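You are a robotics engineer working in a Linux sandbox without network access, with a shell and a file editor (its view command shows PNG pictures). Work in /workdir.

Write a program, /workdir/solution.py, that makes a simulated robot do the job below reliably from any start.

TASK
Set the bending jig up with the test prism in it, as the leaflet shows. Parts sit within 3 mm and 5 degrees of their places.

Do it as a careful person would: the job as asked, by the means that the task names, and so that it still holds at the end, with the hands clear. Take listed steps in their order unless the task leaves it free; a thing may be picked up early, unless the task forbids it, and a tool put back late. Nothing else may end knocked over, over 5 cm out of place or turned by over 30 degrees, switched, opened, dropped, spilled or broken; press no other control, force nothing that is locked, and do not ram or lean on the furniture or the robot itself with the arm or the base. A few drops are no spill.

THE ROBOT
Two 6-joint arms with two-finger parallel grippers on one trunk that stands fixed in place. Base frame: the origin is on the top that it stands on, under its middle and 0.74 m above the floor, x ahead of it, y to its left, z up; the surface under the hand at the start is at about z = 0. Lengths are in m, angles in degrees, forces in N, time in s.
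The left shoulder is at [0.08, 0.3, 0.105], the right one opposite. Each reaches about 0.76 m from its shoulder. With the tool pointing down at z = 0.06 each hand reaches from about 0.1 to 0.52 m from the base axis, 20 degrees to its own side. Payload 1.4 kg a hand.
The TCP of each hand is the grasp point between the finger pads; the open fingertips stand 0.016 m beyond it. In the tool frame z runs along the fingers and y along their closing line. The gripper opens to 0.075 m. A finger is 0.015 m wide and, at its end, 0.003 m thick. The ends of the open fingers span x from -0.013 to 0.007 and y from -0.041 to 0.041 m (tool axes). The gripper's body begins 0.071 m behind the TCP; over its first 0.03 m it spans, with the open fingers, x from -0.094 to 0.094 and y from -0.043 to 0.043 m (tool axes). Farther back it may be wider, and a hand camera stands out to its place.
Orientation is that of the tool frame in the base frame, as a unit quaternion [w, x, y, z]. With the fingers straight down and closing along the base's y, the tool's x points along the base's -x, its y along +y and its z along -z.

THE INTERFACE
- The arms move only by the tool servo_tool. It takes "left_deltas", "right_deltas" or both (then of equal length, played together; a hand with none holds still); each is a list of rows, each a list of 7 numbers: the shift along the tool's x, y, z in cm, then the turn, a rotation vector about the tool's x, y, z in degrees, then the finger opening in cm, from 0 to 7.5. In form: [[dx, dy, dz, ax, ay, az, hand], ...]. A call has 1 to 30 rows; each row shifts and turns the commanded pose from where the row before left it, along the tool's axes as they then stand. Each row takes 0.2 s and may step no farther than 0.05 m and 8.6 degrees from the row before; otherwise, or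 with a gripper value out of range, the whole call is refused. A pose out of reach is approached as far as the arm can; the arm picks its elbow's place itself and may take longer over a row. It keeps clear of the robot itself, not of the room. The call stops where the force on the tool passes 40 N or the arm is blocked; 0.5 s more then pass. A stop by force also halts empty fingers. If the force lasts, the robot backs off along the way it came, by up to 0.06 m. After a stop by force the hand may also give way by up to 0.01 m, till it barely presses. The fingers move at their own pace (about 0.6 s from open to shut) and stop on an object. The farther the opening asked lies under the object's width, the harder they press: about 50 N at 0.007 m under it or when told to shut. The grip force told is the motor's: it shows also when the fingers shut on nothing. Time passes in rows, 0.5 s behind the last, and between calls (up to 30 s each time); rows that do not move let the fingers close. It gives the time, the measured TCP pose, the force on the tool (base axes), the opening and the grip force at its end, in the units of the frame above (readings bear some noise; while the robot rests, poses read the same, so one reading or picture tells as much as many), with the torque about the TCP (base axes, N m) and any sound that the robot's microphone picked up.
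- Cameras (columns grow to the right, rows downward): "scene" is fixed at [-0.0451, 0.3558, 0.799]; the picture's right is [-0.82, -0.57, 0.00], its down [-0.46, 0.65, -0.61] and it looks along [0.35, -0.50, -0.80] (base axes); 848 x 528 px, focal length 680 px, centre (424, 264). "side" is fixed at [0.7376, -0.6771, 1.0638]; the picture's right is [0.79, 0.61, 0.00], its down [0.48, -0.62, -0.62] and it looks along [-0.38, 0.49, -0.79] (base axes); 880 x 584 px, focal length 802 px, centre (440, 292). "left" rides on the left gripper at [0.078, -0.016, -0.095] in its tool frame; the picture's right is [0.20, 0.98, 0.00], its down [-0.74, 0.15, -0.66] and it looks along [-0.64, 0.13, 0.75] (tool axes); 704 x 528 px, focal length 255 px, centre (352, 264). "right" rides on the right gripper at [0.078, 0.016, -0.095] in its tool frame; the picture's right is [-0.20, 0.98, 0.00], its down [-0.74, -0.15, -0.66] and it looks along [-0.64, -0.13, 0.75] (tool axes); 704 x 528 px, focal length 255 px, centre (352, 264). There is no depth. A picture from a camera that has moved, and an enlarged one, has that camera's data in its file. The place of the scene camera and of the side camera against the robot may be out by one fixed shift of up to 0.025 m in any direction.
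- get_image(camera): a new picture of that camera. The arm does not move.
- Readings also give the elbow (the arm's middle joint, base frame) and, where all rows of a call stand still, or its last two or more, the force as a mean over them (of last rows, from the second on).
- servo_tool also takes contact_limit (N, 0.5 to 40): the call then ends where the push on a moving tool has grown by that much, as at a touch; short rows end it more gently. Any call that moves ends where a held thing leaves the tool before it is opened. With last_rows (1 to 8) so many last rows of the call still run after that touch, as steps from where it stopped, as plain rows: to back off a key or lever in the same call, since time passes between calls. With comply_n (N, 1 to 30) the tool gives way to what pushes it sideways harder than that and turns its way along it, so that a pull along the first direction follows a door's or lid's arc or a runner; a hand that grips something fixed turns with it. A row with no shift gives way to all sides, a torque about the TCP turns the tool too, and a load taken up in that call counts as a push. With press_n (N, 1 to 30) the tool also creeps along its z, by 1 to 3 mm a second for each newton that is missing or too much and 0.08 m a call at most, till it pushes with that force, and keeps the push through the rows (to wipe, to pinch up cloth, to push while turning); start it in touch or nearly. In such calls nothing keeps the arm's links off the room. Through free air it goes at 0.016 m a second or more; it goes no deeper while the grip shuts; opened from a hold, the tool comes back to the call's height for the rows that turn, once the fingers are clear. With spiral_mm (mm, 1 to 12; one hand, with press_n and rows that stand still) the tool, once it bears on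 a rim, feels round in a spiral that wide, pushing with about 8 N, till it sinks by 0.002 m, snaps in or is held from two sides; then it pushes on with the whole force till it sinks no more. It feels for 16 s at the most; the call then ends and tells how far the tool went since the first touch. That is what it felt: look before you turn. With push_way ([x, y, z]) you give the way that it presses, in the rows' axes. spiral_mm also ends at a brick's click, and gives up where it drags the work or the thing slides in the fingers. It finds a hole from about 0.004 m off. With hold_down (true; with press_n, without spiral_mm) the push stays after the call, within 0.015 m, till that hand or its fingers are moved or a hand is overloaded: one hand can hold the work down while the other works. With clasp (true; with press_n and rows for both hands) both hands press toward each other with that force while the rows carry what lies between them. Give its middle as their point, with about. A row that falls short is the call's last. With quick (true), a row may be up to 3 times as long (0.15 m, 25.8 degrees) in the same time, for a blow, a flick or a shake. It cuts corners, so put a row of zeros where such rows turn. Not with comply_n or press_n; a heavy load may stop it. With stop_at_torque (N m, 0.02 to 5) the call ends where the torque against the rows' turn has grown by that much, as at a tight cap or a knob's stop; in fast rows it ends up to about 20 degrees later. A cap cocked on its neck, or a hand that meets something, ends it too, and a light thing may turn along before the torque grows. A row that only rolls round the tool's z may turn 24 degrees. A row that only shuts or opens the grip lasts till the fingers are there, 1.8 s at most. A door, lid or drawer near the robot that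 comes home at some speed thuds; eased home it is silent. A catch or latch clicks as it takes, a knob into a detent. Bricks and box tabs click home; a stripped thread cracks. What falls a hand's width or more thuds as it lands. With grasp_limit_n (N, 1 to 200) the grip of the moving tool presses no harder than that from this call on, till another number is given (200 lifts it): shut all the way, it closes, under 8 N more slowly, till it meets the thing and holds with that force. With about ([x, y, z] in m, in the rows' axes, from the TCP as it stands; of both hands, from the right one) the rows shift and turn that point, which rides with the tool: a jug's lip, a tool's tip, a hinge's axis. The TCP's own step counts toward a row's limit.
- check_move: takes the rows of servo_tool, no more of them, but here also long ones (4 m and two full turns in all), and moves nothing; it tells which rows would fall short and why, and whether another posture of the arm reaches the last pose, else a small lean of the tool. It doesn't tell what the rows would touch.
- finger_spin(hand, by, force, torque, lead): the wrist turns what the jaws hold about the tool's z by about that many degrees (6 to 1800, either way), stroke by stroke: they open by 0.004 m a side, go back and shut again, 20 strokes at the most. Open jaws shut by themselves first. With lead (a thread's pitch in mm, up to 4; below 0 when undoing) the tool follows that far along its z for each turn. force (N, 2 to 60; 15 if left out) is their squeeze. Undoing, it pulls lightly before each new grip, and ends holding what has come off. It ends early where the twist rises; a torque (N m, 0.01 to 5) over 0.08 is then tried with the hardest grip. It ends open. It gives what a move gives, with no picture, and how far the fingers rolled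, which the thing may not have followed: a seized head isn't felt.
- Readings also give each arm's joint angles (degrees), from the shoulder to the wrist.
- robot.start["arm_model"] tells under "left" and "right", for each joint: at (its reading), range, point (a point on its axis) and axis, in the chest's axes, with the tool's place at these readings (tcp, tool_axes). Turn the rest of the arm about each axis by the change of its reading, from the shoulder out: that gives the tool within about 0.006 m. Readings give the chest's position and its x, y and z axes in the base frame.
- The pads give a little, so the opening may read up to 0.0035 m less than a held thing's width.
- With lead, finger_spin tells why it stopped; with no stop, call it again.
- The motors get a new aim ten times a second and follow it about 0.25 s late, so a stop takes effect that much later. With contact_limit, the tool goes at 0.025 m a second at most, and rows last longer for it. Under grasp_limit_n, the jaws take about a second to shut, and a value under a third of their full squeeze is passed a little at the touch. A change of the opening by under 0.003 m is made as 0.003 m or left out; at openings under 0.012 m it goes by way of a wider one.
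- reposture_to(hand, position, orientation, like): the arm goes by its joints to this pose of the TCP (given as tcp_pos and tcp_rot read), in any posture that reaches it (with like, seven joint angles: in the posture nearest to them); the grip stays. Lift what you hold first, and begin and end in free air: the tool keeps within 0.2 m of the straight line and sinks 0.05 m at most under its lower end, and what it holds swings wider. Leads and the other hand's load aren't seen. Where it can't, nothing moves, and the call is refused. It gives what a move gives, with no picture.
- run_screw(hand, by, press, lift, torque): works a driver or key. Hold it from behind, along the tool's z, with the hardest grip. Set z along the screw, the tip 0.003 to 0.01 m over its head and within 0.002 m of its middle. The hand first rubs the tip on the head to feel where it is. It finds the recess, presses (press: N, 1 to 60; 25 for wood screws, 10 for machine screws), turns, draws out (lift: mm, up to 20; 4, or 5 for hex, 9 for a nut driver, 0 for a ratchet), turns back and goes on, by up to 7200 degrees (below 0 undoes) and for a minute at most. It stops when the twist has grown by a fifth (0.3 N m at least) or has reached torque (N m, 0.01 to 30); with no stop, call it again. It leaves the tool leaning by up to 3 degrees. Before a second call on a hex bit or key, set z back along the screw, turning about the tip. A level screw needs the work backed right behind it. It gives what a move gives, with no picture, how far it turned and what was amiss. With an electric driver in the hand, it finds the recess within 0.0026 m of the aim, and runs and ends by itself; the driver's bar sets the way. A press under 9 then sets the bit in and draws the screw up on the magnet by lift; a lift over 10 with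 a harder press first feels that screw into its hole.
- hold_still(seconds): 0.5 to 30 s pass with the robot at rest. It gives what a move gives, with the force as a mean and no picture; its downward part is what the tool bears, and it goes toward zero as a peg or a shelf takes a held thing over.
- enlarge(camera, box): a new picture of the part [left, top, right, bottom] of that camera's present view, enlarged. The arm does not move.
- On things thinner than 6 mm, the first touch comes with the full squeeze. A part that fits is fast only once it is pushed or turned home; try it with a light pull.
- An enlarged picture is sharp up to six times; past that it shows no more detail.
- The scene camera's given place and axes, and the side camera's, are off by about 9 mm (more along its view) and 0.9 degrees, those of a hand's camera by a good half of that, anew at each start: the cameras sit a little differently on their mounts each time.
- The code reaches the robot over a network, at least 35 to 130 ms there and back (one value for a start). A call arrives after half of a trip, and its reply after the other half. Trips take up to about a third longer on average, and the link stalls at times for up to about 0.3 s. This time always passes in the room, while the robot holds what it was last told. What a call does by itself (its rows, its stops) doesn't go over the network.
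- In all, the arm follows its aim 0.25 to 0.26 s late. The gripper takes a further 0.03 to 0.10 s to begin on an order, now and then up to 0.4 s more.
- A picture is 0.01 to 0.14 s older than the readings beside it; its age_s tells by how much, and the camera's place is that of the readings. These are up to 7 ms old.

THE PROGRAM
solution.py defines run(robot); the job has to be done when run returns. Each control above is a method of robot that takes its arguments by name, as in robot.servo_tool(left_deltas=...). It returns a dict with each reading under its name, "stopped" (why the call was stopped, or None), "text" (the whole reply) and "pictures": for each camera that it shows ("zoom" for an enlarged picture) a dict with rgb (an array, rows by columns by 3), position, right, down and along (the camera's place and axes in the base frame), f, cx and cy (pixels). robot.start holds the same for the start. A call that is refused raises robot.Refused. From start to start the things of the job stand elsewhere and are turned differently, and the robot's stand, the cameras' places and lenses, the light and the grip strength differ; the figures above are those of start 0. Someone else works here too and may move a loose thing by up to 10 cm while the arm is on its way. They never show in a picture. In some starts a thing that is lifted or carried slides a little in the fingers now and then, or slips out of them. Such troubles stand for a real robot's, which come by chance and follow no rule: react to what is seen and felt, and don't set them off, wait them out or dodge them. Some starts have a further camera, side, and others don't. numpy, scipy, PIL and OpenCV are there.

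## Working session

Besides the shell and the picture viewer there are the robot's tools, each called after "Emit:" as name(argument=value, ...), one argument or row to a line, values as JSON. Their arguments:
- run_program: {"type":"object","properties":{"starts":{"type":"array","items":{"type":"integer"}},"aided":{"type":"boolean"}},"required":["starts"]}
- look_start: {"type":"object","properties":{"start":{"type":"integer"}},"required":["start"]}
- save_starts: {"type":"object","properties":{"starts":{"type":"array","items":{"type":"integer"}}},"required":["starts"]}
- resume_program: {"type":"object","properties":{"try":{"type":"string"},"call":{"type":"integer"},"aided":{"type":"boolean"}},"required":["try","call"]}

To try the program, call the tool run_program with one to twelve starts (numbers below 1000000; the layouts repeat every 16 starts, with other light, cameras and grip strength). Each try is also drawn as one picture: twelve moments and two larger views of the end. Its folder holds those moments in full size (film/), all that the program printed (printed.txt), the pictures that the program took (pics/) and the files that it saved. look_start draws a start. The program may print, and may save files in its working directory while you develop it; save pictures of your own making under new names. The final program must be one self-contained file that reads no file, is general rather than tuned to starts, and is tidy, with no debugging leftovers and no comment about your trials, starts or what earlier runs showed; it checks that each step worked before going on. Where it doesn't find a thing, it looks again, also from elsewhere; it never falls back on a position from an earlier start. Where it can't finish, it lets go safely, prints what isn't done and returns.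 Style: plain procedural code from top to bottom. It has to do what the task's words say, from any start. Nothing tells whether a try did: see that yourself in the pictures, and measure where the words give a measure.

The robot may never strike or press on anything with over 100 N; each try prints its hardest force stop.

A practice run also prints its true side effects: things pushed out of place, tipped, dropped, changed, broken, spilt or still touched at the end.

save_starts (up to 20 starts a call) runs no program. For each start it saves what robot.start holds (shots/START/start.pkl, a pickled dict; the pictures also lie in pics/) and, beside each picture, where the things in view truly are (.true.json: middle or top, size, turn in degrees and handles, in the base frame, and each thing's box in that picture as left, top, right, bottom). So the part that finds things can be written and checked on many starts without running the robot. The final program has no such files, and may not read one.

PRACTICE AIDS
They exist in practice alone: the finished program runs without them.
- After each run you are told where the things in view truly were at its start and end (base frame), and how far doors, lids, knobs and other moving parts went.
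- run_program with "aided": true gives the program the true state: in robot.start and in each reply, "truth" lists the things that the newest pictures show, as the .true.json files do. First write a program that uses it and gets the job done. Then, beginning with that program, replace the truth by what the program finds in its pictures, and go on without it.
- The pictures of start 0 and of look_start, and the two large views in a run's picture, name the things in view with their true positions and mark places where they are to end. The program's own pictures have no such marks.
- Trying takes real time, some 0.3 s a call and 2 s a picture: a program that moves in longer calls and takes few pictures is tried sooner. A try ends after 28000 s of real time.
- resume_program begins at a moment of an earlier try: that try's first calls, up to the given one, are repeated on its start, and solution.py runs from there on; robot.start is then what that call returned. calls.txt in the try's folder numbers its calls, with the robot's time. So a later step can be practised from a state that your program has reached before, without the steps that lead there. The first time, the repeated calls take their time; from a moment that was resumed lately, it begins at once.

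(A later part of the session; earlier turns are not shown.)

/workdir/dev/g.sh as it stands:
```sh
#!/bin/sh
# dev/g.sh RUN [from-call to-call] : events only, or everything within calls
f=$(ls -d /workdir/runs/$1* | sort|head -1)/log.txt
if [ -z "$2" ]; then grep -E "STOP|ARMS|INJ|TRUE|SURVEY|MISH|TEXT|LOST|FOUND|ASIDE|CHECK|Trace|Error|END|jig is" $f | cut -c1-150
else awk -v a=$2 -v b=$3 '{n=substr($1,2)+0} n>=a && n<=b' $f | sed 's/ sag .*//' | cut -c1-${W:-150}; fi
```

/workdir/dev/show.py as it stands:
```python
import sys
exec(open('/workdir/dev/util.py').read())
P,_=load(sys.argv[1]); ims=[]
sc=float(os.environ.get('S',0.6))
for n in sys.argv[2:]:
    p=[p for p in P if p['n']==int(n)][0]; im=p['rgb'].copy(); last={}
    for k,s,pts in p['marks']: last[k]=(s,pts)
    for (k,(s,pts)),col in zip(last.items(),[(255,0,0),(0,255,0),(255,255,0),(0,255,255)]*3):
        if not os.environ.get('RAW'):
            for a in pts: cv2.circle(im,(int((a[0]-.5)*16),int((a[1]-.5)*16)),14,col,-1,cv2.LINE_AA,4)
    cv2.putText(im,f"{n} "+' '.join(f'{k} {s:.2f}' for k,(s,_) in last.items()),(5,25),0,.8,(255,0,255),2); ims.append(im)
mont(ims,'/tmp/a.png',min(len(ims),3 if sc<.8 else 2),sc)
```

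Emit:
run_program(
  starts=[210,211,212,213,214,215,216,217,218,219],
)

```text
start 210: the program ran to its end; ended at 522 s after 213 calls; force stops 0; side effects: none; picture: runs/032_start210/film.png
truly, at the start (base frame, m): bending jig base middle [0.345, 0.016, 0.026], turned -21.0 degrees; support roller middle [0.49, -0.319, 0.021], turned -92.0 degrees; guide column middle [0.458, -0.238, 0.063], turned -92.0 degrees; support roller middle [0.488, -0.374, 0.021], turned -92.0 degrees; guide column middle [0.528, -0.241, 0.063], turned -92.0 degrees; test prism middle [0.342, 0.309, 0.02], turned 0.0 degrees; crosshead middle [0.4, 0.207, 0.019], turned 101.0 degrees; pressure pad middle [0.531, 0.28, 0.011], turned 21.0 degrees; jig parts board middle [0.491, -0.299, 0.016], turned -92.0 degrees; leaflet middle [0.7, -0.005, 0.133], turned -89.0 degrees
truly, at the end (base frame, m): bending jig base middle [0.345, 0.016, 0.026], turned -21.0 degrees; support roller middle [0.391, -0.002, 0.035], turned -21.0 degrees; guide column middle [0.325, -0.038, 0.073], turned -60.0 degrees; support roller middle [0.298, 0.035, 0.035], turned -21.0 degrees; guide column middle [0.366, 0.07, 0.073], turned -51.0 degrees; test prism middle [0.344, 0.017, 0.06], turned -21.0 degrees; crosshead middle [0.345, 0.016, 0.099], turned -21.0 degrees; pressure pad middle [0.345, 0.016, 0.122], turned 92.0 degrees
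Trying again, as injected drop of pad.
The jig is set up.

start 211: the program ran to its end; ended at 388 s after 173 calls; force stops 0; side effects: none; picture: runs/032_start211/film.png
truly, at the start (base frame, m): bending jig base middle [0.323, -0.036, 0.026], turned -68.0 degrees; support roller middle [0.426, -0.378, 0.021], turned -102.0 degrees; guide column middle [0.408, -0.292, 0.063], turned -102.0 degrees; support roller middle [0.415, -0.432, 0.021], turned -102.0 degrees; guide column middle [0.477, -0.307, 0.063], turned -102.0 degrees; test prism middle [0.284, 0.299, 0.02], turned 31.0 degrees; crosshead middle [0.472, 0.345, 0.019], turned 119.0 degrees; pressure pad middle [0.582, 0.196, 0.011], turned 105.0 degrees; jig parts board middle [0.43, -0.358, 0.016], turned -102.0 degrees; leaflet middle [0.649, -0.137, 0.133], turned -95.0 degrees
truly, at the end (base frame, m): bending jig base middle [0.323, -0.036, 0.026], turned -68.0 degrees; support roller middle [0.303, 0.01, 0.035], turned 112.0 degrees; guide column middle [0.409, -0.292, 0.063], turned -102.0 degrees; support roller middle [0.41, -0.456, 0.013], turned -109.0 degrees; guide column middle [0.477, -0.307, 0.063], turned -102.0 degrees; test prism middle [0.284, 0.299, 0.02], turned 31.0 degrees; crosshead middle [0.472, 0.345, 0.019], turned 119.0 degrees; pressure pad middle [0.582, 0.196, 0.011], turned 105.0 degrees
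Trying again, as injected drop of roller 1.
Trying again, as injected drop of roller 2.
Trying again, as the roller 2 can't be made out in the fingers.
Trying again, as the roller 2 does not go home.
Trying again, as the roller 2 has slid in the fingers.
Trying again, as the roller 2 has slid in the fingers.
Trying again, as the roller 2 can't be made out in the fingers.
Trying again, as the roller 2 can't be made out in the fingers.
Trying again, as the roller 2 can't be made out in the fingers.
Trying again, as the roller 2 can't be made out in the fingers.
Trying again, as the roller 2 can't be made out in the fingers.
Trying again, as the roller 2 can't be made out in the fingers.
Trying again, as the roller 2 can't be made out in the fingers.
Trying again, as the roller 2 can't be made out in the fingers.
Trying again, as the roller 2 can't be made out in the fingers.
Trying again, as the roller 2 can't be made out in the fingers.
Not fitted: roller 2, prism, column 1, column 2, crosshead, pad.

start 212: the program ran to its end; ended at 705 s after 303 calls; force stops 0; side effects: none; picture: runs/032_start212/film.png
truly, at the start (base frame, m): bending jig base middle [0.49, 0.105, 0.026], turned -92.0 degrees; support roller middle [0.345, -0.3, 0.021], turned -80.0 degrees; guide column middle [0.297, -0.227, 0.063], turned -80.0 degrees; support roller middle [0.354, -0.354, 0.021], turned -80.0 degrees; guide column middle [0.366, -0.215, 0.063], turned -80.0 degrees; test prism middle [0.335, 0.127, 0.02], turned -103.0 degrees; crosshead middle [0.311, -0.048, 0.019], turned 159.0 degrees; pressure pad middle [0.299, 0.281, 0.011], turned 63.0 degrees; jig parts board middle [0.342, -0.28, 0.016], turned -80.0 degrees; leaflet middle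 [0.731, 0.001, 0.133], turned -88.0 degrees
truly, at the end (base frame, m): bending jig base middle [0.49, 0.105, 0.026], turned -92.0 degrees; support roller middle [0.493, 0.156, 0.035], turned -92.0 degrees; guide column middle [0.432, 0.107, 0.073], turned -55.0 degrees; support roller middle [0.489, 0.056, 0.035], turned -132.0 degrees; guide column middle [0.548, 0.103, 0.073], turned -40.0 degrees; test prism middle [0.49, 0.106, 0.06], turned 88.0 degrees; crosshead middle [0.49, 0.106, 0.099], turned -92.0 degrees; pressure pad middle [0.491, 0.106, 0.122], turned 49.0 degrees
Trying again, as the fingers don't get to the roller 1.
Trying again, as injected drop of roller 2.
Trying again, as the roller 2 has slid in the fingers.
Trying again, as injected drop of crosshead.
The jig is set up.

start 213: the program ran to its end; ended at 496 s after 204 calls; force stops 0; side effects: none; picture: runs/032_start213/film.png
truly, at the start (base frame, m): bending jig base middle [0.245, -0.071, 0.026], turned 178.0 degrees; support roller middle [0.29, -0.402, 0.021], turned -76.0 degrees; guide column middle [0.237, -0.333, 0.063], turned -76.0 degrees; support roller middle [0.304, -0.456, 0.021], turned -76.0 degrees; guide column middle [0.305, -0.316, 0.063], turned -77.0 degrees; test prism middle [0.151, 0.121, 0.02], turned 117.0 degrees; crosshead middle [0.358, 0.154, 0.019], turned -115.0 degrees; pressure pad middle [0.435, 0.252, 0.011], turned 75.0 degrees; jig parts board middle [0.286, -0.383, 0.016], turned -76.0 degrees; leaflet middle [0.582, -0.169, 0.133], turned -78.0 degrees
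truly, at the end (base frame, m): bending jig base middle [0.245, -0.071, 0.026], turned 178.0 degrees; support roller middle [0.295, -0.072, 0.035], turned -2.0 degrees; guide column middle [0.243, -0.129, 0.073], turned -26.0 degrees; support roller middle [0.194, -0.069, 0.035], turned -2.0 degrees; guide column middle [0.247, -0.013, 0.073], turned -13.0 degrees; test prism middle [0.245, -0.07, 0.06], turned 178.0 degrees; crosshead middle [0.245, -0.072, 0.099], turned 178.0 degrees; pressure pad middle [0.245, -0.072, 0.122], turned 17.0 degrees; jig parts board middle [0.286, -0.383, 0.016], turned -76.0 degrees
Trying again, as injected drop of prism.
Trying again, as injected drop of column 2.
The jig is set up.

start 214: the program ran to its end; ended at 594 s after 244 calls; force stops 0; side effects: none; picture: runs/032_start214/film.png
truly, at the start (base frame, m): bending jig base middle [0.406, -0.002, 0.026], turned 21.0 degrees; support roller middle [0.36, -0.279, 0.021], turned -80.0 degrees; guide column middle [0.311, -0.207, 0.063], turned -80.0 degrees; support roller middle [0.37, -0.333, 0.021], turned -80.0 degrees; guide column middle [0.38, -0.194, 0.063], turned -80.0 degrees; test prism middle [0.37, 0.363, 0.02], turned 4.0 degrees; crosshead middle [0.182, 0.049, 0.019], turned -30.0 degrees; pressure pad middle [0.49, 0.21, 0.011], turned -90.0 degrees; jig parts board middle [0.356, -0.26, 0.016], turned -80.0 degrees; leaflet middle [0.676, 0.064, 0.133], turned -92.0 degrees
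truly, at the end (base frame, m): bending jig base middle [0.406, -0.002, 0.026], turned 21.0 degrees; support roller middle [0.453, 0.016, 0.035], turned -159.0 degrees; guide column middle [0.427, -0.056, 0.073], turned 90.0 degrees; support roller middle [0.359, -0.019, 0.035], turned 21.0 degrees; guide column middle [0.385, 0.053, 0.073], turned -49.0 degrees; test prism middle [0.407, -0.002, 0.06], turned -159.0 degrees; crosshead middle [0.407, -0.001, 0.099], turned 21.0 degrees; pressure pad middle [0.407, 0.0, 0.122], turned -118.0 degrees
Trying again, as injected drop of column 2.
Trying again, as the column 2 is not where it should be.
The jig is set up.

start 215: the program ran to its end; ended at 1205 s after 390 calls; force stops 0; side effects: none; picture: runs/032_start215/film.png
truly, at the start (base frame, m): bending jig base middle [0.208, -0.014, 0.026], turned 36.0 degrees; support roller middle [0.384, -0.299, 0.021], turned -84.0 degrees; guide column middle [0.342, -0.223, 0.063], turned -84.0 degrees; support roller middle [0.389, -0.354, 0.021], turned -84.0 degrees; guide column middle [0.411, -0.216, 0.063], turned -84.0 degrees; test prism middle [0.229, 0.361, 0.02], turned -5.0 degrees; crosshead middle [0.398, 0.261, 0.019], turned -42.0 degrees; pressure pad middle [0.356, 0.146, 0.011], turned 89.0 degrees; jig parts board middle [0.382, -0.279, 0.016], turned -84.0 degrees; leaflet middle [0.624, -0.059, 0.133], turned -101.0 degrees
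truly, at the end (base frame, m): bending jig base middle [0.208, -0.014, 0.026], turned 36.0 degrees; support roller middle [0.248, 0.017, 0.035], turned -144.0 degrees; guide column middle [0.243, -0.06, 0.073], turned -44.0 degrees; support roller middle [0.167, -0.043, 0.035], turned 36.0 degrees; guide column middle [0.174, 0.033, 0.073], turned -24.0 degrees; test prism middle [0.209, -0.014, 0.06], turned -144.0 degrees; crosshead middle [0.209, -0.014, 0.099], turned -144.0 degrees; pressure pad middle [0.21, -0.014, 0.122], turned 54.0 degrees
Trying again, as injected drop of roller 1.
Trying again, as no hand can take the roller 1 where it seems to lie.
Trying again, as no hand can take the roller 1 where it seems to lie.
Trying again, as the roller 1 is not where it should be.
Trying again, as the roller 1 is not where it should be.
Trying again, as the roller 1 is not where it should be.
Trying again, as the roller 1 can't be found.
Trying again, as no hand can take the roller 1 where it seems to lie.
Trying again, as no hand can take the roller 1 where it seems to lie.
Trying again, as injected drop of crosshead.
Trying again, as the crosshead is not where it should be.
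The jig is set up.

start 216: the program ran to its end; ended at 571 s after 241 calls; force stops 0; side effects: none; picture: runs/032_start216/film.png
truly, at the start (base frame, m): bending jig base middle [0.45, 0.119, 0.026], turned -33.0 degrees; support roller middle [0.292, -0.227, 0.021], turned -117.0 degrees; guide column middle [0.298, -0.139, 0.063], turned -117.0 degrees; support roller middle [0.267, -0.275, 0.021], turned -117.0 degrees; guide column middle [0.36, -0.172, 0.063], turned -117.0 degrees; test prism middle [0.146, 0.152, 0.02], turned -88.0 degrees; crosshead middle [0.395, 0.298, 0.019], turned 90.0 degrees; pressure pad middle [0.577, 0.281, 0.011], turned 78.0 degrees; jig parts board middle [0.301, -0.209, 0.016], turned -117.0 degrees; leaflet middle [0.696, -0.001, 0.133], turned -89.0 degrees
truly, at the end (base frame, m): bending jig base middle [0.45, 0.119, 0.026], turned -33.0 degrees; support roller middle [0.492, 0.092, 0.035], turned -33.0 degrees; guide column middle [0.418, 0.071, 0.073], turned -103.0 degrees; support roller middle [0.409, 0.147, 0.035], turned -34.0 degrees; guide column middle [0.482, 0.168, 0.073], turned -71.0 degrees; test prism middle [0.45, 0.119, 0.06], turned -33.0 degrees; crosshead middle [0.45, 0.12, 0.099], turned 146.0 degrees; pressure pad middle [0.451, 0.12, 0.122], turned 74.0 degrees
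Trying again, as injected drop of prism.
The jig is set up.

start 217: the program ran to its end; ended at 841 s after 349 calls; force stops 0; side effects: none; picture: runs/032_start217/film.png
truly, at the start (base frame, m): bending jig base middle [0.325, -0.077, 0.026], turned -19.0 degrees; support roller middle [0.451, -0.417, 0.021], turned -83.0 degrees; guide column middle [0.407, -0.342, 0.063], turned -83.0 degrees; support roller middle [0.458, -0.471, 0.021], turned -83.0 degrees; guide column middle [0.476, -0.333, 0.063], turned -83.0 degrees; test prism middle [0.196, 0.155, 0.02], turned -7.0 degrees; crosshead middle [0.5, 0.16, 0.019], turned 27.0 degrees; pressure pad middle [0.314, 0.227, 0.011], turned 129.0 degrees; jig parts board middle [0.449, -0.397, 0.016], turned -83.0 degrees
truly, at the end (base frame, m): bending jig base middle [0.325, -0.077, 0.026], turned -19.0 degrees; support roller middle [0.373, -0.092, 0.035], turned -19.0 degrees; guide column middle [0.307, -0.132, 0.073], turned -44.0 degrees; support roller middle [0.277, -0.061, 0.035], turned -18.0 degrees; guide column middle [0.344, -0.022, 0.073], turned -161.0 degrees; test prism middle [0.324, -0.075, 0.06], turned -19.0 degrees; crosshead middle [0.326, -0.077, 0.099], turned -19.0 degrees; pressure pad middle [0.326, -0.077, 0.122], turned 51.0 degrees
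Trying again, as injected drop of column 1.
Trying again, as the base was not seen where it had been.
Trying again, as the base was not seen where it had been.
Trying again, as the base was not seen where it had been.
Trying again, as injected drop of column 2.
Trying again, as the column 2 is not where it should be.
Trying again, as the column 2 does not go home.
The jig is set up.

start 218: the program ran to its end; ended at 503 s after 229 calls; force stops 0; side effects: none; picture: runs/032_start218/film.png
truly, at the start (base frame, m): bending jig base middle [0.398, -0.096, 0.026], turned 4.0 degrees; support roller middle [0.465, -0.376, 0.021], turned -65.0 degrees; guide column middle [0.399, -0.315, 0.063], turned -68.0 degrees; support roller middle [0.488, -0.426, 0.021], turned -65.0 degrees; guide column middle [0.463, -0.289, 0.063], turned -65.0 degrees; test prism middle [0.234, 0.153, 0.02], turned -141.0 degrees; crosshead middle [0.432, 0.108, 0.019], turned -88.0 degrees; pressure pad middle [0.569, 0.319, 0.011], turned 170.0 degrees; jig parts board middle [0.457, -0.358, 0.016], turned -65.0 degrees; leaflet middle [0.73, -0.08, 0.133], turned -90.0 degrees
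truly, at the end (base frame, m): bending jig base middle [0.398, -0.096, 0.026], turned 4.0 degrees; support roller middle [0.448, -0.091, 0.035], turned -175.0 degrees; guide column middle [0.403, -0.153, 0.073], turned -39.0 degrees; support roller middle [0.348, -0.099, 0.035], turned 4.0 degrees; guide column middle [0.394, -0.037, 0.073], turned -26.0 degrees; test prism middle [0.399, -0.095, 0.06], turned -176.0 degrees; crosshead middle [0.399, -0.095, 0.099], turned 4.0 degrees; pressure pad middle [0.401, -0.095, 0.129], turned -100.0 degrees
Trying again, as injected drop of roller 1.
Trying again, as injected drop of pad.
The jig is set up.

start 219: the program ran to its end; ended at 3690 s after 656 calls; force stops 0; side effects: none; picture: runs/032_start219/film.png
truly, at the start (base frame, m): bending jig base middle [0.256, 0.097, 0.026], turned 124.0 degrees; support roller middle [0.333, -0.238, 0.021], turned -114.0 degrees; guide column middle [0.334, -0.15, 0.063], turned -114.0 degrees; support roller middle [0.31, -0.288, 0.021], turned -114.0 degrees; guide column middle [0.398, -0.179, 0.063], turned -114.0 degrees; test prism middle [0.317, 0.41, 0.02], turned 109.0 degrees; crosshead middle [0.498, 0.473, 0.019], turned -136.0 degrees; pressure pad middle [0.451, 0.351, 0.011], turned 108.0 degrees; jig parts board middle [0.341, -0.219, 0.016], turned -114.0 degrees; leaflet middle [0.724, 0.005, 0.133], turned -91.0 degrees
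truly, at the end (base frame, m): bending jig base middle [0.256, 0.097, 0.026], turned 123.0 degrees; support roller middle [0.229, 0.138, 0.035], turned -56.0 degrees; guide column middle [0.207, 0.065, 0.073], turned -76.0 degrees; support roller middle [0.284, 0.056, 0.035], turned -57.0 degrees; guide column middle [0.304, 0.129, 0.073], turned -66.0 degrees; test prism middle [0.257, 0.097, 0.06], turned -57.0 degrees; crosshead middle [0.312, 0.214, 0.022], turned 43.0 degrees; pressure pad middle [0.451, 0.351, 0.011], turned 108.0 degrees
Trying again, as injected drop of crosshead.
Trying again, as no hand can take the crosshead where it seems to lie.
Trying again, as no hand can take the crosshead where it seems to lie.
Trying again, as the crosshead can't be found.
Trying again, as no hand can take the crosshead where it seems to lie.
Trying again, as no hand can take the crosshead where it seems to lie.
Trying again, as the crosshead can't be found.
Trying again, as no hand can take the crosshead where it seems to lie.
Trying again, as no hand can take the crosshead where it seems to lie.
Trying again, as the crosshead can't be found.
Trying again, as no hand can take the crosshead where it seems to lie.
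Trying again, as no hand can take the crosshead where it seems to lie.
Trying again, as the crosshead can't be found.
Trying again, as no hand can take the crosshead where it seems to lie.
Trying again, as no hand can take the crosshead where it seems to lie.
Trying again, as the crosshead can't be found.
Trying again, as no hand can take the crosshead where it seems to lie.
Not fitted: crosshead, pad.
```

```bash
cd /workdir; for n in 218 211 219 215 217 212; do echo == $n; dev/g.sh 032_start$n | grep -vE "ARMS|SURVEY" | head -34; done
```

```text
== 218
[39 116s] TEXT heard: thud
[40 117s] INJECT roller 1 [ 472. -154.  129.]
[41 118s] MISHAP injected drop of roller 1
[41 118s] LOST roller 1 [ 472. -153.  129.]
[44 120s] FOUND roller 1 table [ 473. -204.    5.] z [-0.37 -0.93  0.  ] # 19
[67 169s] CHECK roller 1 [-0.1  0.6 -0.1] 0.4
[95 224s] CHECK roller 2 [-0.7 -1.3 -0.3] 1.2
[114 260s] CHECK prism [ 0.6  0.6 -0.7] 0.1
[135 300s] CHECK column 1 [0.5 0.5 0. ] 0.5
[155 338s] CHECK column 2 [-0.6 -0.   0.2] 0.1
[179 390s] CHECK crosshead [ 0.9  0.9 -0.6] 0.2
[195 435s] TEXT heard: thud
[196 436s] INJECT pad [517.  41. 129.]
[197 437s] MISHAP injected drop of pad
[197 437s] LOST pad [516.  41. 139.]
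[200 439s] FOUND pad table [589.  75.   0.] z [0. 0. 1.] # 68
[226 488s] CHECK xh [ 2.5 -0.   2. ] [0.6 1.1 0.6]
[226 488s] CHECK pad [-1.  -1.8  1.4] 0.2
[229 503s] END real 1308 cpu 83 MB 238
== 211
[44 118s] INJECT roller 1 [313.   4. 129.]
[45 119s] MISHAP injected drop of roller 1
[45 119s] LOST roller 1 [313.   4. 129.]
[48 120s] FOUND roller 1 base [346. -43.  23.] z [-0.98  0.18 -0.01] # 23
[50 138s] CHECK roller 1 [-35.1  17.  -12.6] 32.7
[53 143s] CHECK roller 1 [-35.2  17.1 -12.4] 32.6
[70 168s] CHECK roller 1 [-0.4 -0.2  0.2] 0.3
[80 193s] TEXT heard: thud
[81 194s] INJECT roller 2 [ 360. -103.  110.]
[82 195s] MISHAP injected drop of roller 2
[82 195s] LOST roller 2 [ 360. -103.  110.]
[85 196s] FOUND roller 2 table [ 384. -125.    5.] z [-0.92 -0.38  0.  ] # 35
[103 232s] MISHAP the roller 2 can't be made out in the fingers
[116 260s] MISHAP the roller 2 does not go home
[129 286s] MISHAP the roller 2 has slid in the fingers
[134 302s] MISHAP the roller 2 has slid in the fingers
[140 324s] MISHAP the roller 2 can't be made out in the fingers
[144 334s] MISHAP the roller 2 can't be made out in the fingers
[146 334s] MISHAP the roller 2 can't be made out in the fingers
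[148 334s] MISHAP the roller 2 can't be made out in the fingers
[150 334s] MISHAP the roller 2 can't be made out in the fingers
[152 334s] MISHAP the roller 2 can't be made out in the fingers
[154 334s] MISHAP the roller 2 can't be made out in the fingers
[156 334s] MISHAP the roller 2 can't be made out in the fingers
[158 334s] MISHAP the roller 2 can't be made out in the fingers
[160 334s] MISHAP the roller 2 can't be made out in the fingers
[169 376s] LOST roller 2 [ 415. -432.   14.]
[173 388s] END real 1038 cpu 117 MB 229
== 219
[54 136s] CHECK roller 1 [ 0.8  0.3 -0.1] 0.3
[76 178s] CHECK roller 2 [-0.6  0.3  0.1] 0.3
[99 236s] CHECK prism [ 0.4  0.4 -0.7] 0.5
[121 287s] CHECK column 1 [-0.5  0.7  0. ] 0.2
[142 326s] CHECK column 2 [-0.  -0.4 -0. ] 0.1
[155 368s] TEXT heard: thud
[156 370s] INJECT crosshead [301. 125. 172.]
[157 371s] MISHAP injected drop of crosshead
[157 371s] LOST crosshead [303. 126. 191.]
[187 532s] FOUND crosshead base [303. 201.  33.] z [ 0.58  0.66 -0.48] # 69
[187 532s] LOST crosshead [314. 213.  24.]
[187 532s] MISHAP no hand can take the crosshead where it seems to lie
[191 532s] FOUND crosshead base [303. 201.  34.] z [ 0.58  0.66 -0.48] # 73
[191 532s] LOST crosshead [314. 213.  25.]
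[191 532s] MISHAP no hand can take the crosshead where it seems to lie
[253 985s] MISHAP the crosshead can't be found
[284 1148s] FOUND crosshead base [303. 200.  33.] z [ 0.58  0.66 -0.48] # 112
[284 1148s] LOST crosshead [314. 213.  24.]
[284 1148s] MISHAP no hand can take the crosshead where it seems to lie
[288 1148s] FOUND crosshead base [303. 200.  34.] z [ 0.58  0.66 -0.48] # 116
[288 1148s] LOST crosshead [314. 213.  24.]
[288 1148s] MISHAP no hand can take the crosshead where it seems to lie
[347 1606s] MISHAP the crosshead can't be found
[376 1768s] FOUND crosshead base [303. 200.  34.] z [ 0.58  0.66 -0.48] # 150
[376 1768s] LOST crosshead [315. 213.  24.]
[376 1768s] MISHAP no hand can take the crosshead where it seems to lie
[380 1768s] FOUND crosshead base [303. 200.  34.] z [ 0.58  0.66 -0.48] # 154
[380 1768s] LOST crosshead [315. 213.  25.]
[380 1768s] MISHAP no hand can take the crosshead where it seems to lie
[441 2238s] MISHAP the crosshead can't be found
[472 2409s] FOUND crosshead base [303. 200.  33.] z [ 0.58  0.66 -0.48] # 192
[472 2409s] LOST crosshead [314. 213.  24.]
[472 2409s] MISHAP no hand can take the crosshead where it seems to lie
[476 2409s] FOUND crosshead base [303. 200.  33.] z [ 0.58  0.66 -0.48] # 196
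== 215
[41 117s] INJECT roller 1 [ 379. -200.  159.]
[42 118s] MISHAP injected drop of roller 1
[42 118s] LOST roller 1 [ 379. -200.  159.]
[45 120s] FOUND roller 1 board [ 372. -258.   13.] z [-0.62 -0.78 -0.02] # 19
[45 120s] LOST roller 1 [ 372. -258.   13.]
[45 120s] MISHAP no hand can take the roller 1 where it seems to lie
[47 120s] FOUND roller 1 board [ 372. -258.   13.] z [-0.62 -0.78 -0.02] # 21
[47 120s] LOST roller 1 [ 372. -258.   13.]
[47 120s] MISHAP no hand can take the roller 1 where it seems to lie
[66 220s] FOUND roller 1 board [ 383. -295.   20.] z [ 1.    0.03 -0.09] # 32
[72 251s] LOST roller 1 [ 383. -295.   20.]
[72 251s] MISHAP the roller 1 is not where it should be
[91 300s] FOUND roller 1 board [ 379. -291.   21.] z [-1.   -0.09  0.01] # 46
[97 333s] LOST roller 1 [ 379. -291.   21.]
[97 333s] MISHAP the roller 1 is not where it should be
[138 500s] FOUND roller 1 board [ 384. -299.   20.] z [-0.99 -0.11 -0.05] # 69
[140 513s] LOST roller 1 [ 384. -299.   20.]
[140 513s] MISHAP the roller 1 is not where it should be
[194 738s] MISHAP the roller 1 can't be found
[199 756s] FOUND roller 1 board [ 373. -258.    8.] z [-0.61 -0.79  0.02] # 101
[199 756s] LOST roller 1 [ 373. -258.    8.]
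[199 756s] MISHAP no hand can take the roller 1 where it seems to lie
[201 756s] FOUND roller 1 board [ 374. -258.    9.] z [-0.61 -0.79  0.01] # 103
[201 756s] LOST roller 1 [ 374. -258.    9.]
[201 756s] MISHAP no hand can take the roller 1 where it seems to lie
[203 756s] FOUND roller 1 board [ 370. -256.   17.] z [-0.59 -0.81 -0.01] # 105
[227 842s] CHECK roller 1 [0.7 0.1 0.2] 0.3
[251 893s] CHECK roller 2 [-0.4 -1.2 -0.3] 1.0
[276 954s] CHECK prism [ 0.5 -0.7 -1. ] 0.5
[301 1013s] CHECK column 1 [ 0.3  0.1 -0. ] 0.1
[321 1051s] CHECK column 2 [-0.7  0.3  0.2] 0.1
[335 1086s] INJECT crosshead [395. 255.  68.]
[336 1087s] MISHAP injected drop of crosshead
[336 1087s] LOST crosshead [395. 254.  88.]
== 217
[56 139s] CHECK roller 1 [0.3 0.7 0.1] 0.4
[77 179s] CHECK roller 2 [-0.5 -0.  -0. ] 0.3
[100 232s] CHECK prism [-0.6  1.1 -0.5] 0.4
[112 268s] TEXT heard: thud
[113 269s] INJECT column 1 [401. -72. 190.]
[114 270s] MISHAP injected drop of column 1
[114 270s] LOST column 1 [401. -72. 190.]
[124 298s] FOUND column 1 table [ 484. -250.    7.] z [-0.77 -0.64  0.  ] # 46
[135 335s] ASIDE column 1 [ 350. -225.    7.]
[167 427s] MISHAP the base was not seen where it had been
[180 447s] MISHAP the base was not seen where it had been
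[193 468s] MISHAP the base was not seen where it had been
[235 545s] CHECK column 1 [ 0.2  0.6 -0. ] 0.3
[245 568s] INJECT column 2 [ 306. -133.  137.]
[246 569s] MISHAP injected drop of column 2
[246 569s] LOST column 2 [ 306. -133.  138.]
[249 571s] FOUND column 2 board [ 383. -348.   12.] z [ 0.1  -0.99 -0.  ] # 86
[252 597s] LOST column 2 [ 383. -348.   12.]
[252 597s] MISHAP the column 2 is not where it should be
[259 635s] FOUND column 2 table [ 176. -275.    7.] z [ 0.92 -0.38  0.  ] # 90
[285 695s] MISHAP the column 2 does not go home
[299 720s] CHECK column 2 [0.1 0.3 0.2] 0.3
[325 785s] CHECK crosshead [0.6 0.8 0.1] 0.2
[347 828s] CHECK xh [1.4 0.4 1. ] [0.6 0.9 0.3]
[347 828s] CHECK pad [0.6 0.6 0.7] 0.4
[349 841s] END real 1600 cpu 260 MB 251
== 212
[55 142s] CHECK roller 1 [-0.5  0.   0.1] 0.3
[61 172s] CHECK roller 1 [-0.4  0.1  0.6] 0.5
[64 176s] CHECK roller 1 [-0.7 -0.1  0.5] 0.5
[68 182s] CHECK roller 1 [-0.4 -0.3  0.8] 0.6
[72 188s] CHECK roller 1 [ 0.1 -0.2  0.9] 1.8
[73 190s] MISHAP the fingers don't get to the roller 1
[75 195s] CHECK roller 1 [-1.  -0.1  0.8] 1.5
[78 199s] CHECK roller 1 [-1.1 -0.   0.7] 1.6
[91 220s] CHECK roller 1 [-0.3  0.3  0.6] 0.4
[103 254s] TEXT heard: thud
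[104 256s] INJECT roller 2 [512. -75. 120.]
[105 257s] MISHAP injected drop of roller 2
[105 257s] LOST roller 2 [512. -75. 120.]
[108 258s] FOUND roller 2 table [ 505. -143.    5.] z [-1.   -0.08  0.  ] # 39
[128 302s] MISHAP the roller 2 has slid in the fingers
[169 379s] CHECK roller 2 [-0.5  0.   0. ] 0.2
[196 450s] CHECK prism [-0.9  0.3 -0.9] 0.2
[215 492s] CHECK column 1 [-0.   0.6  0.4] 0.3
[238 546s] CHECK column 2 [-0.2 -0.3  0.1] 0.1
[254 593s] INJECT crosshead [340. -35.  85.]
[255 595s] MISHAP injected drop of crosshead
[255 595s] LOST crosshead [341. -35. 106.]
[258 596s] FOUND crosshead table [324. -42.   0.] z [0. 0. 1.] # 83
[282 654s] CHECK crosshead [ 0.2 -0.9  0. ] 0.4
[301 693s] CHECK xh [-0.8  0.8  0.1] [-0.9 -1.   0.4]
[301 693s] CHECK pad [ 1.6 -0.1 -0.3] 0.9
[303 705s] END real 1401 cpu 122 MB 241
```

```bash
cd /workdir && dev/g.sh 032_start218 198 227 | grep -E "pad|fingers" | cut -c1-140; S=0.75 python3 dev/show.py 032_start218 68 69 70 71 73 76
```

```text
[198 439s]   fingers left 46 45.6 0.0
[199 439s]   cand #67 left pad [(0.68, [589, 76, 0]), (0.56, [592, 82, 6]), (0.55, [595, 73, 6])]
[200 439s]   cand #68 left pad [(0.56, [587, 75, 0]), (0.42, [593, 69, 6]), (0.39, [590, 83, 6])]
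[200 439s]   fit #68 left f640 pad s=0.64 sh=1.00 chi=0 [ 1.8  0.7 -0.2] [ 0.  -0.1 -4.2]
[200 439s]   fit #68 left f640 pad s=0.65 sh=1.00 chi=0 [ 3.1  0.7 -1.3] [ 0.1 -0.7 -4.1]
[200 439s] FOUND pad table [589.  75.   0.] z [0. 0. 1.] # 68
[200 439s] PLAN pad ('left', 1.62, [-24, 58, 45, 49, -3, 4], [-49, 43, 46, 62, 1, 10], [6.0, 0.0, 22.0], 58)
[202 445s]   fit #69 left f476 pad s=0.60 sh=1.00 chi=5 [ 4.9 -0.5 -4.4] [0.2 0.4 6.1]
[202 445s]   cand #69 left pad [(0.5, [588, 77, 0])]
[202 445s]   fit #69 left f476 pad s=0.62 sh=1.00 chi=3 [ 5.7 -0.7 -4.9] [ 0.  -0.2  3.7]
[205 450s]   fit #70 left f478 pad s=0.58 sh=1.00 chi=1 [-0.6  0.1 -2.4] [0.1 0.2 0.2]
[205 450s]   cand #70 left pad [(0.38, [586, 76, 0])]
[205 450s]   fit #70 left f478 pad s=0.58 sh=1.00 chi=1 [-0.2  0.  -2.6] [-0.1 -0.2  0.1]
[209 456s]   fit #71 left f501 pad s=0.56 sh=1.00 chi=1 [-0.2 -0.1 -2.4] [0.1 0.2 0.2]
[209 456s]   cand #71 left pad [(0.34, [585, 76, 0]), (0.34, [588, 76, 0])]
[209 456s]   fit #71 left f501 pad s=0.57 sh=1.00 chi=1 [ 0.4 -0.3 -2.7] [-0.1 -0.1  0.1]
[213 461s]   fingers left 0 32.099999999999994 57.1
[215 463s]   fit #72 left f848 pad s=0.59 sh=0.81 chi=0 [ 0.   0.  -0.8] [-0.  1.  0.]
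[215 463s]   fit #72 left f848 pad s=0.59 sh=0.81 chi=0 [-0.3  0.  -0.8] [-0.  2.  0.]
[215 463s] PLAN pad ('left', 0.61, [-49, 42, 48, 61, 1, 10], [9.0, 0.0, 23.0], 0)
[217 471s]   fit #73 left f415 pad s=0.62 sh=0.81 chi=0 [ 0.4  0.1 -0.1] [ 0.  -0.2  0. ]
[217 471s]   fit #73 left f415 pad s=0.62 sh=0.81 chi=0 [ 0.3  0.  -0.1] [0.  0.1 0. ]
[217 471s]   SEAT pad [-0.1  2.5 26.2] [ 0.1 -0.8  0.5]
[220 478s]   fit #74 left f390 pad s=0.64 sh=0.81 chi=0 [-0.  -0.  -0.2] [-0.1  0.6  0. ]
[220 478s]   fit #74 left f390 pad s=0.64 sh=0.81 chi=0 [-0.  -0.  -0.2] [-0.1  0.6  0. ]
[220 478s]   SEAT pad [-0.5 -0.7 14.7] [ 0.4 -0.4  0. ]
[223 483s]   fit #75 left f369 pad s=0.68 sh=0.72 chi=0 [ 0.1 -0.  -0. ] [-0.  -0.2 -0. ]
[223 483s]   fit #75 left f369 pad s=0.68 sh=0.72 chi=0 [ 0.1 -0.  -0. ] [-0.  -0.2 -0. ]
[223 483s]   SEAT pad [-1.7 -2.   1. ] [ 0.3 -0.4 -0.1]
[224 486s]   fingers left 46 46.199999999999996 0.1
[226 488s]   fit #76 left f392 pad s=0.63 sh=0.95 chi=3 [1.7 1.  1.4] [ 0.1 -0.2  0. ]
[226 488s] CHECK pad [-1.  -1.8  1.4] 0.2
```

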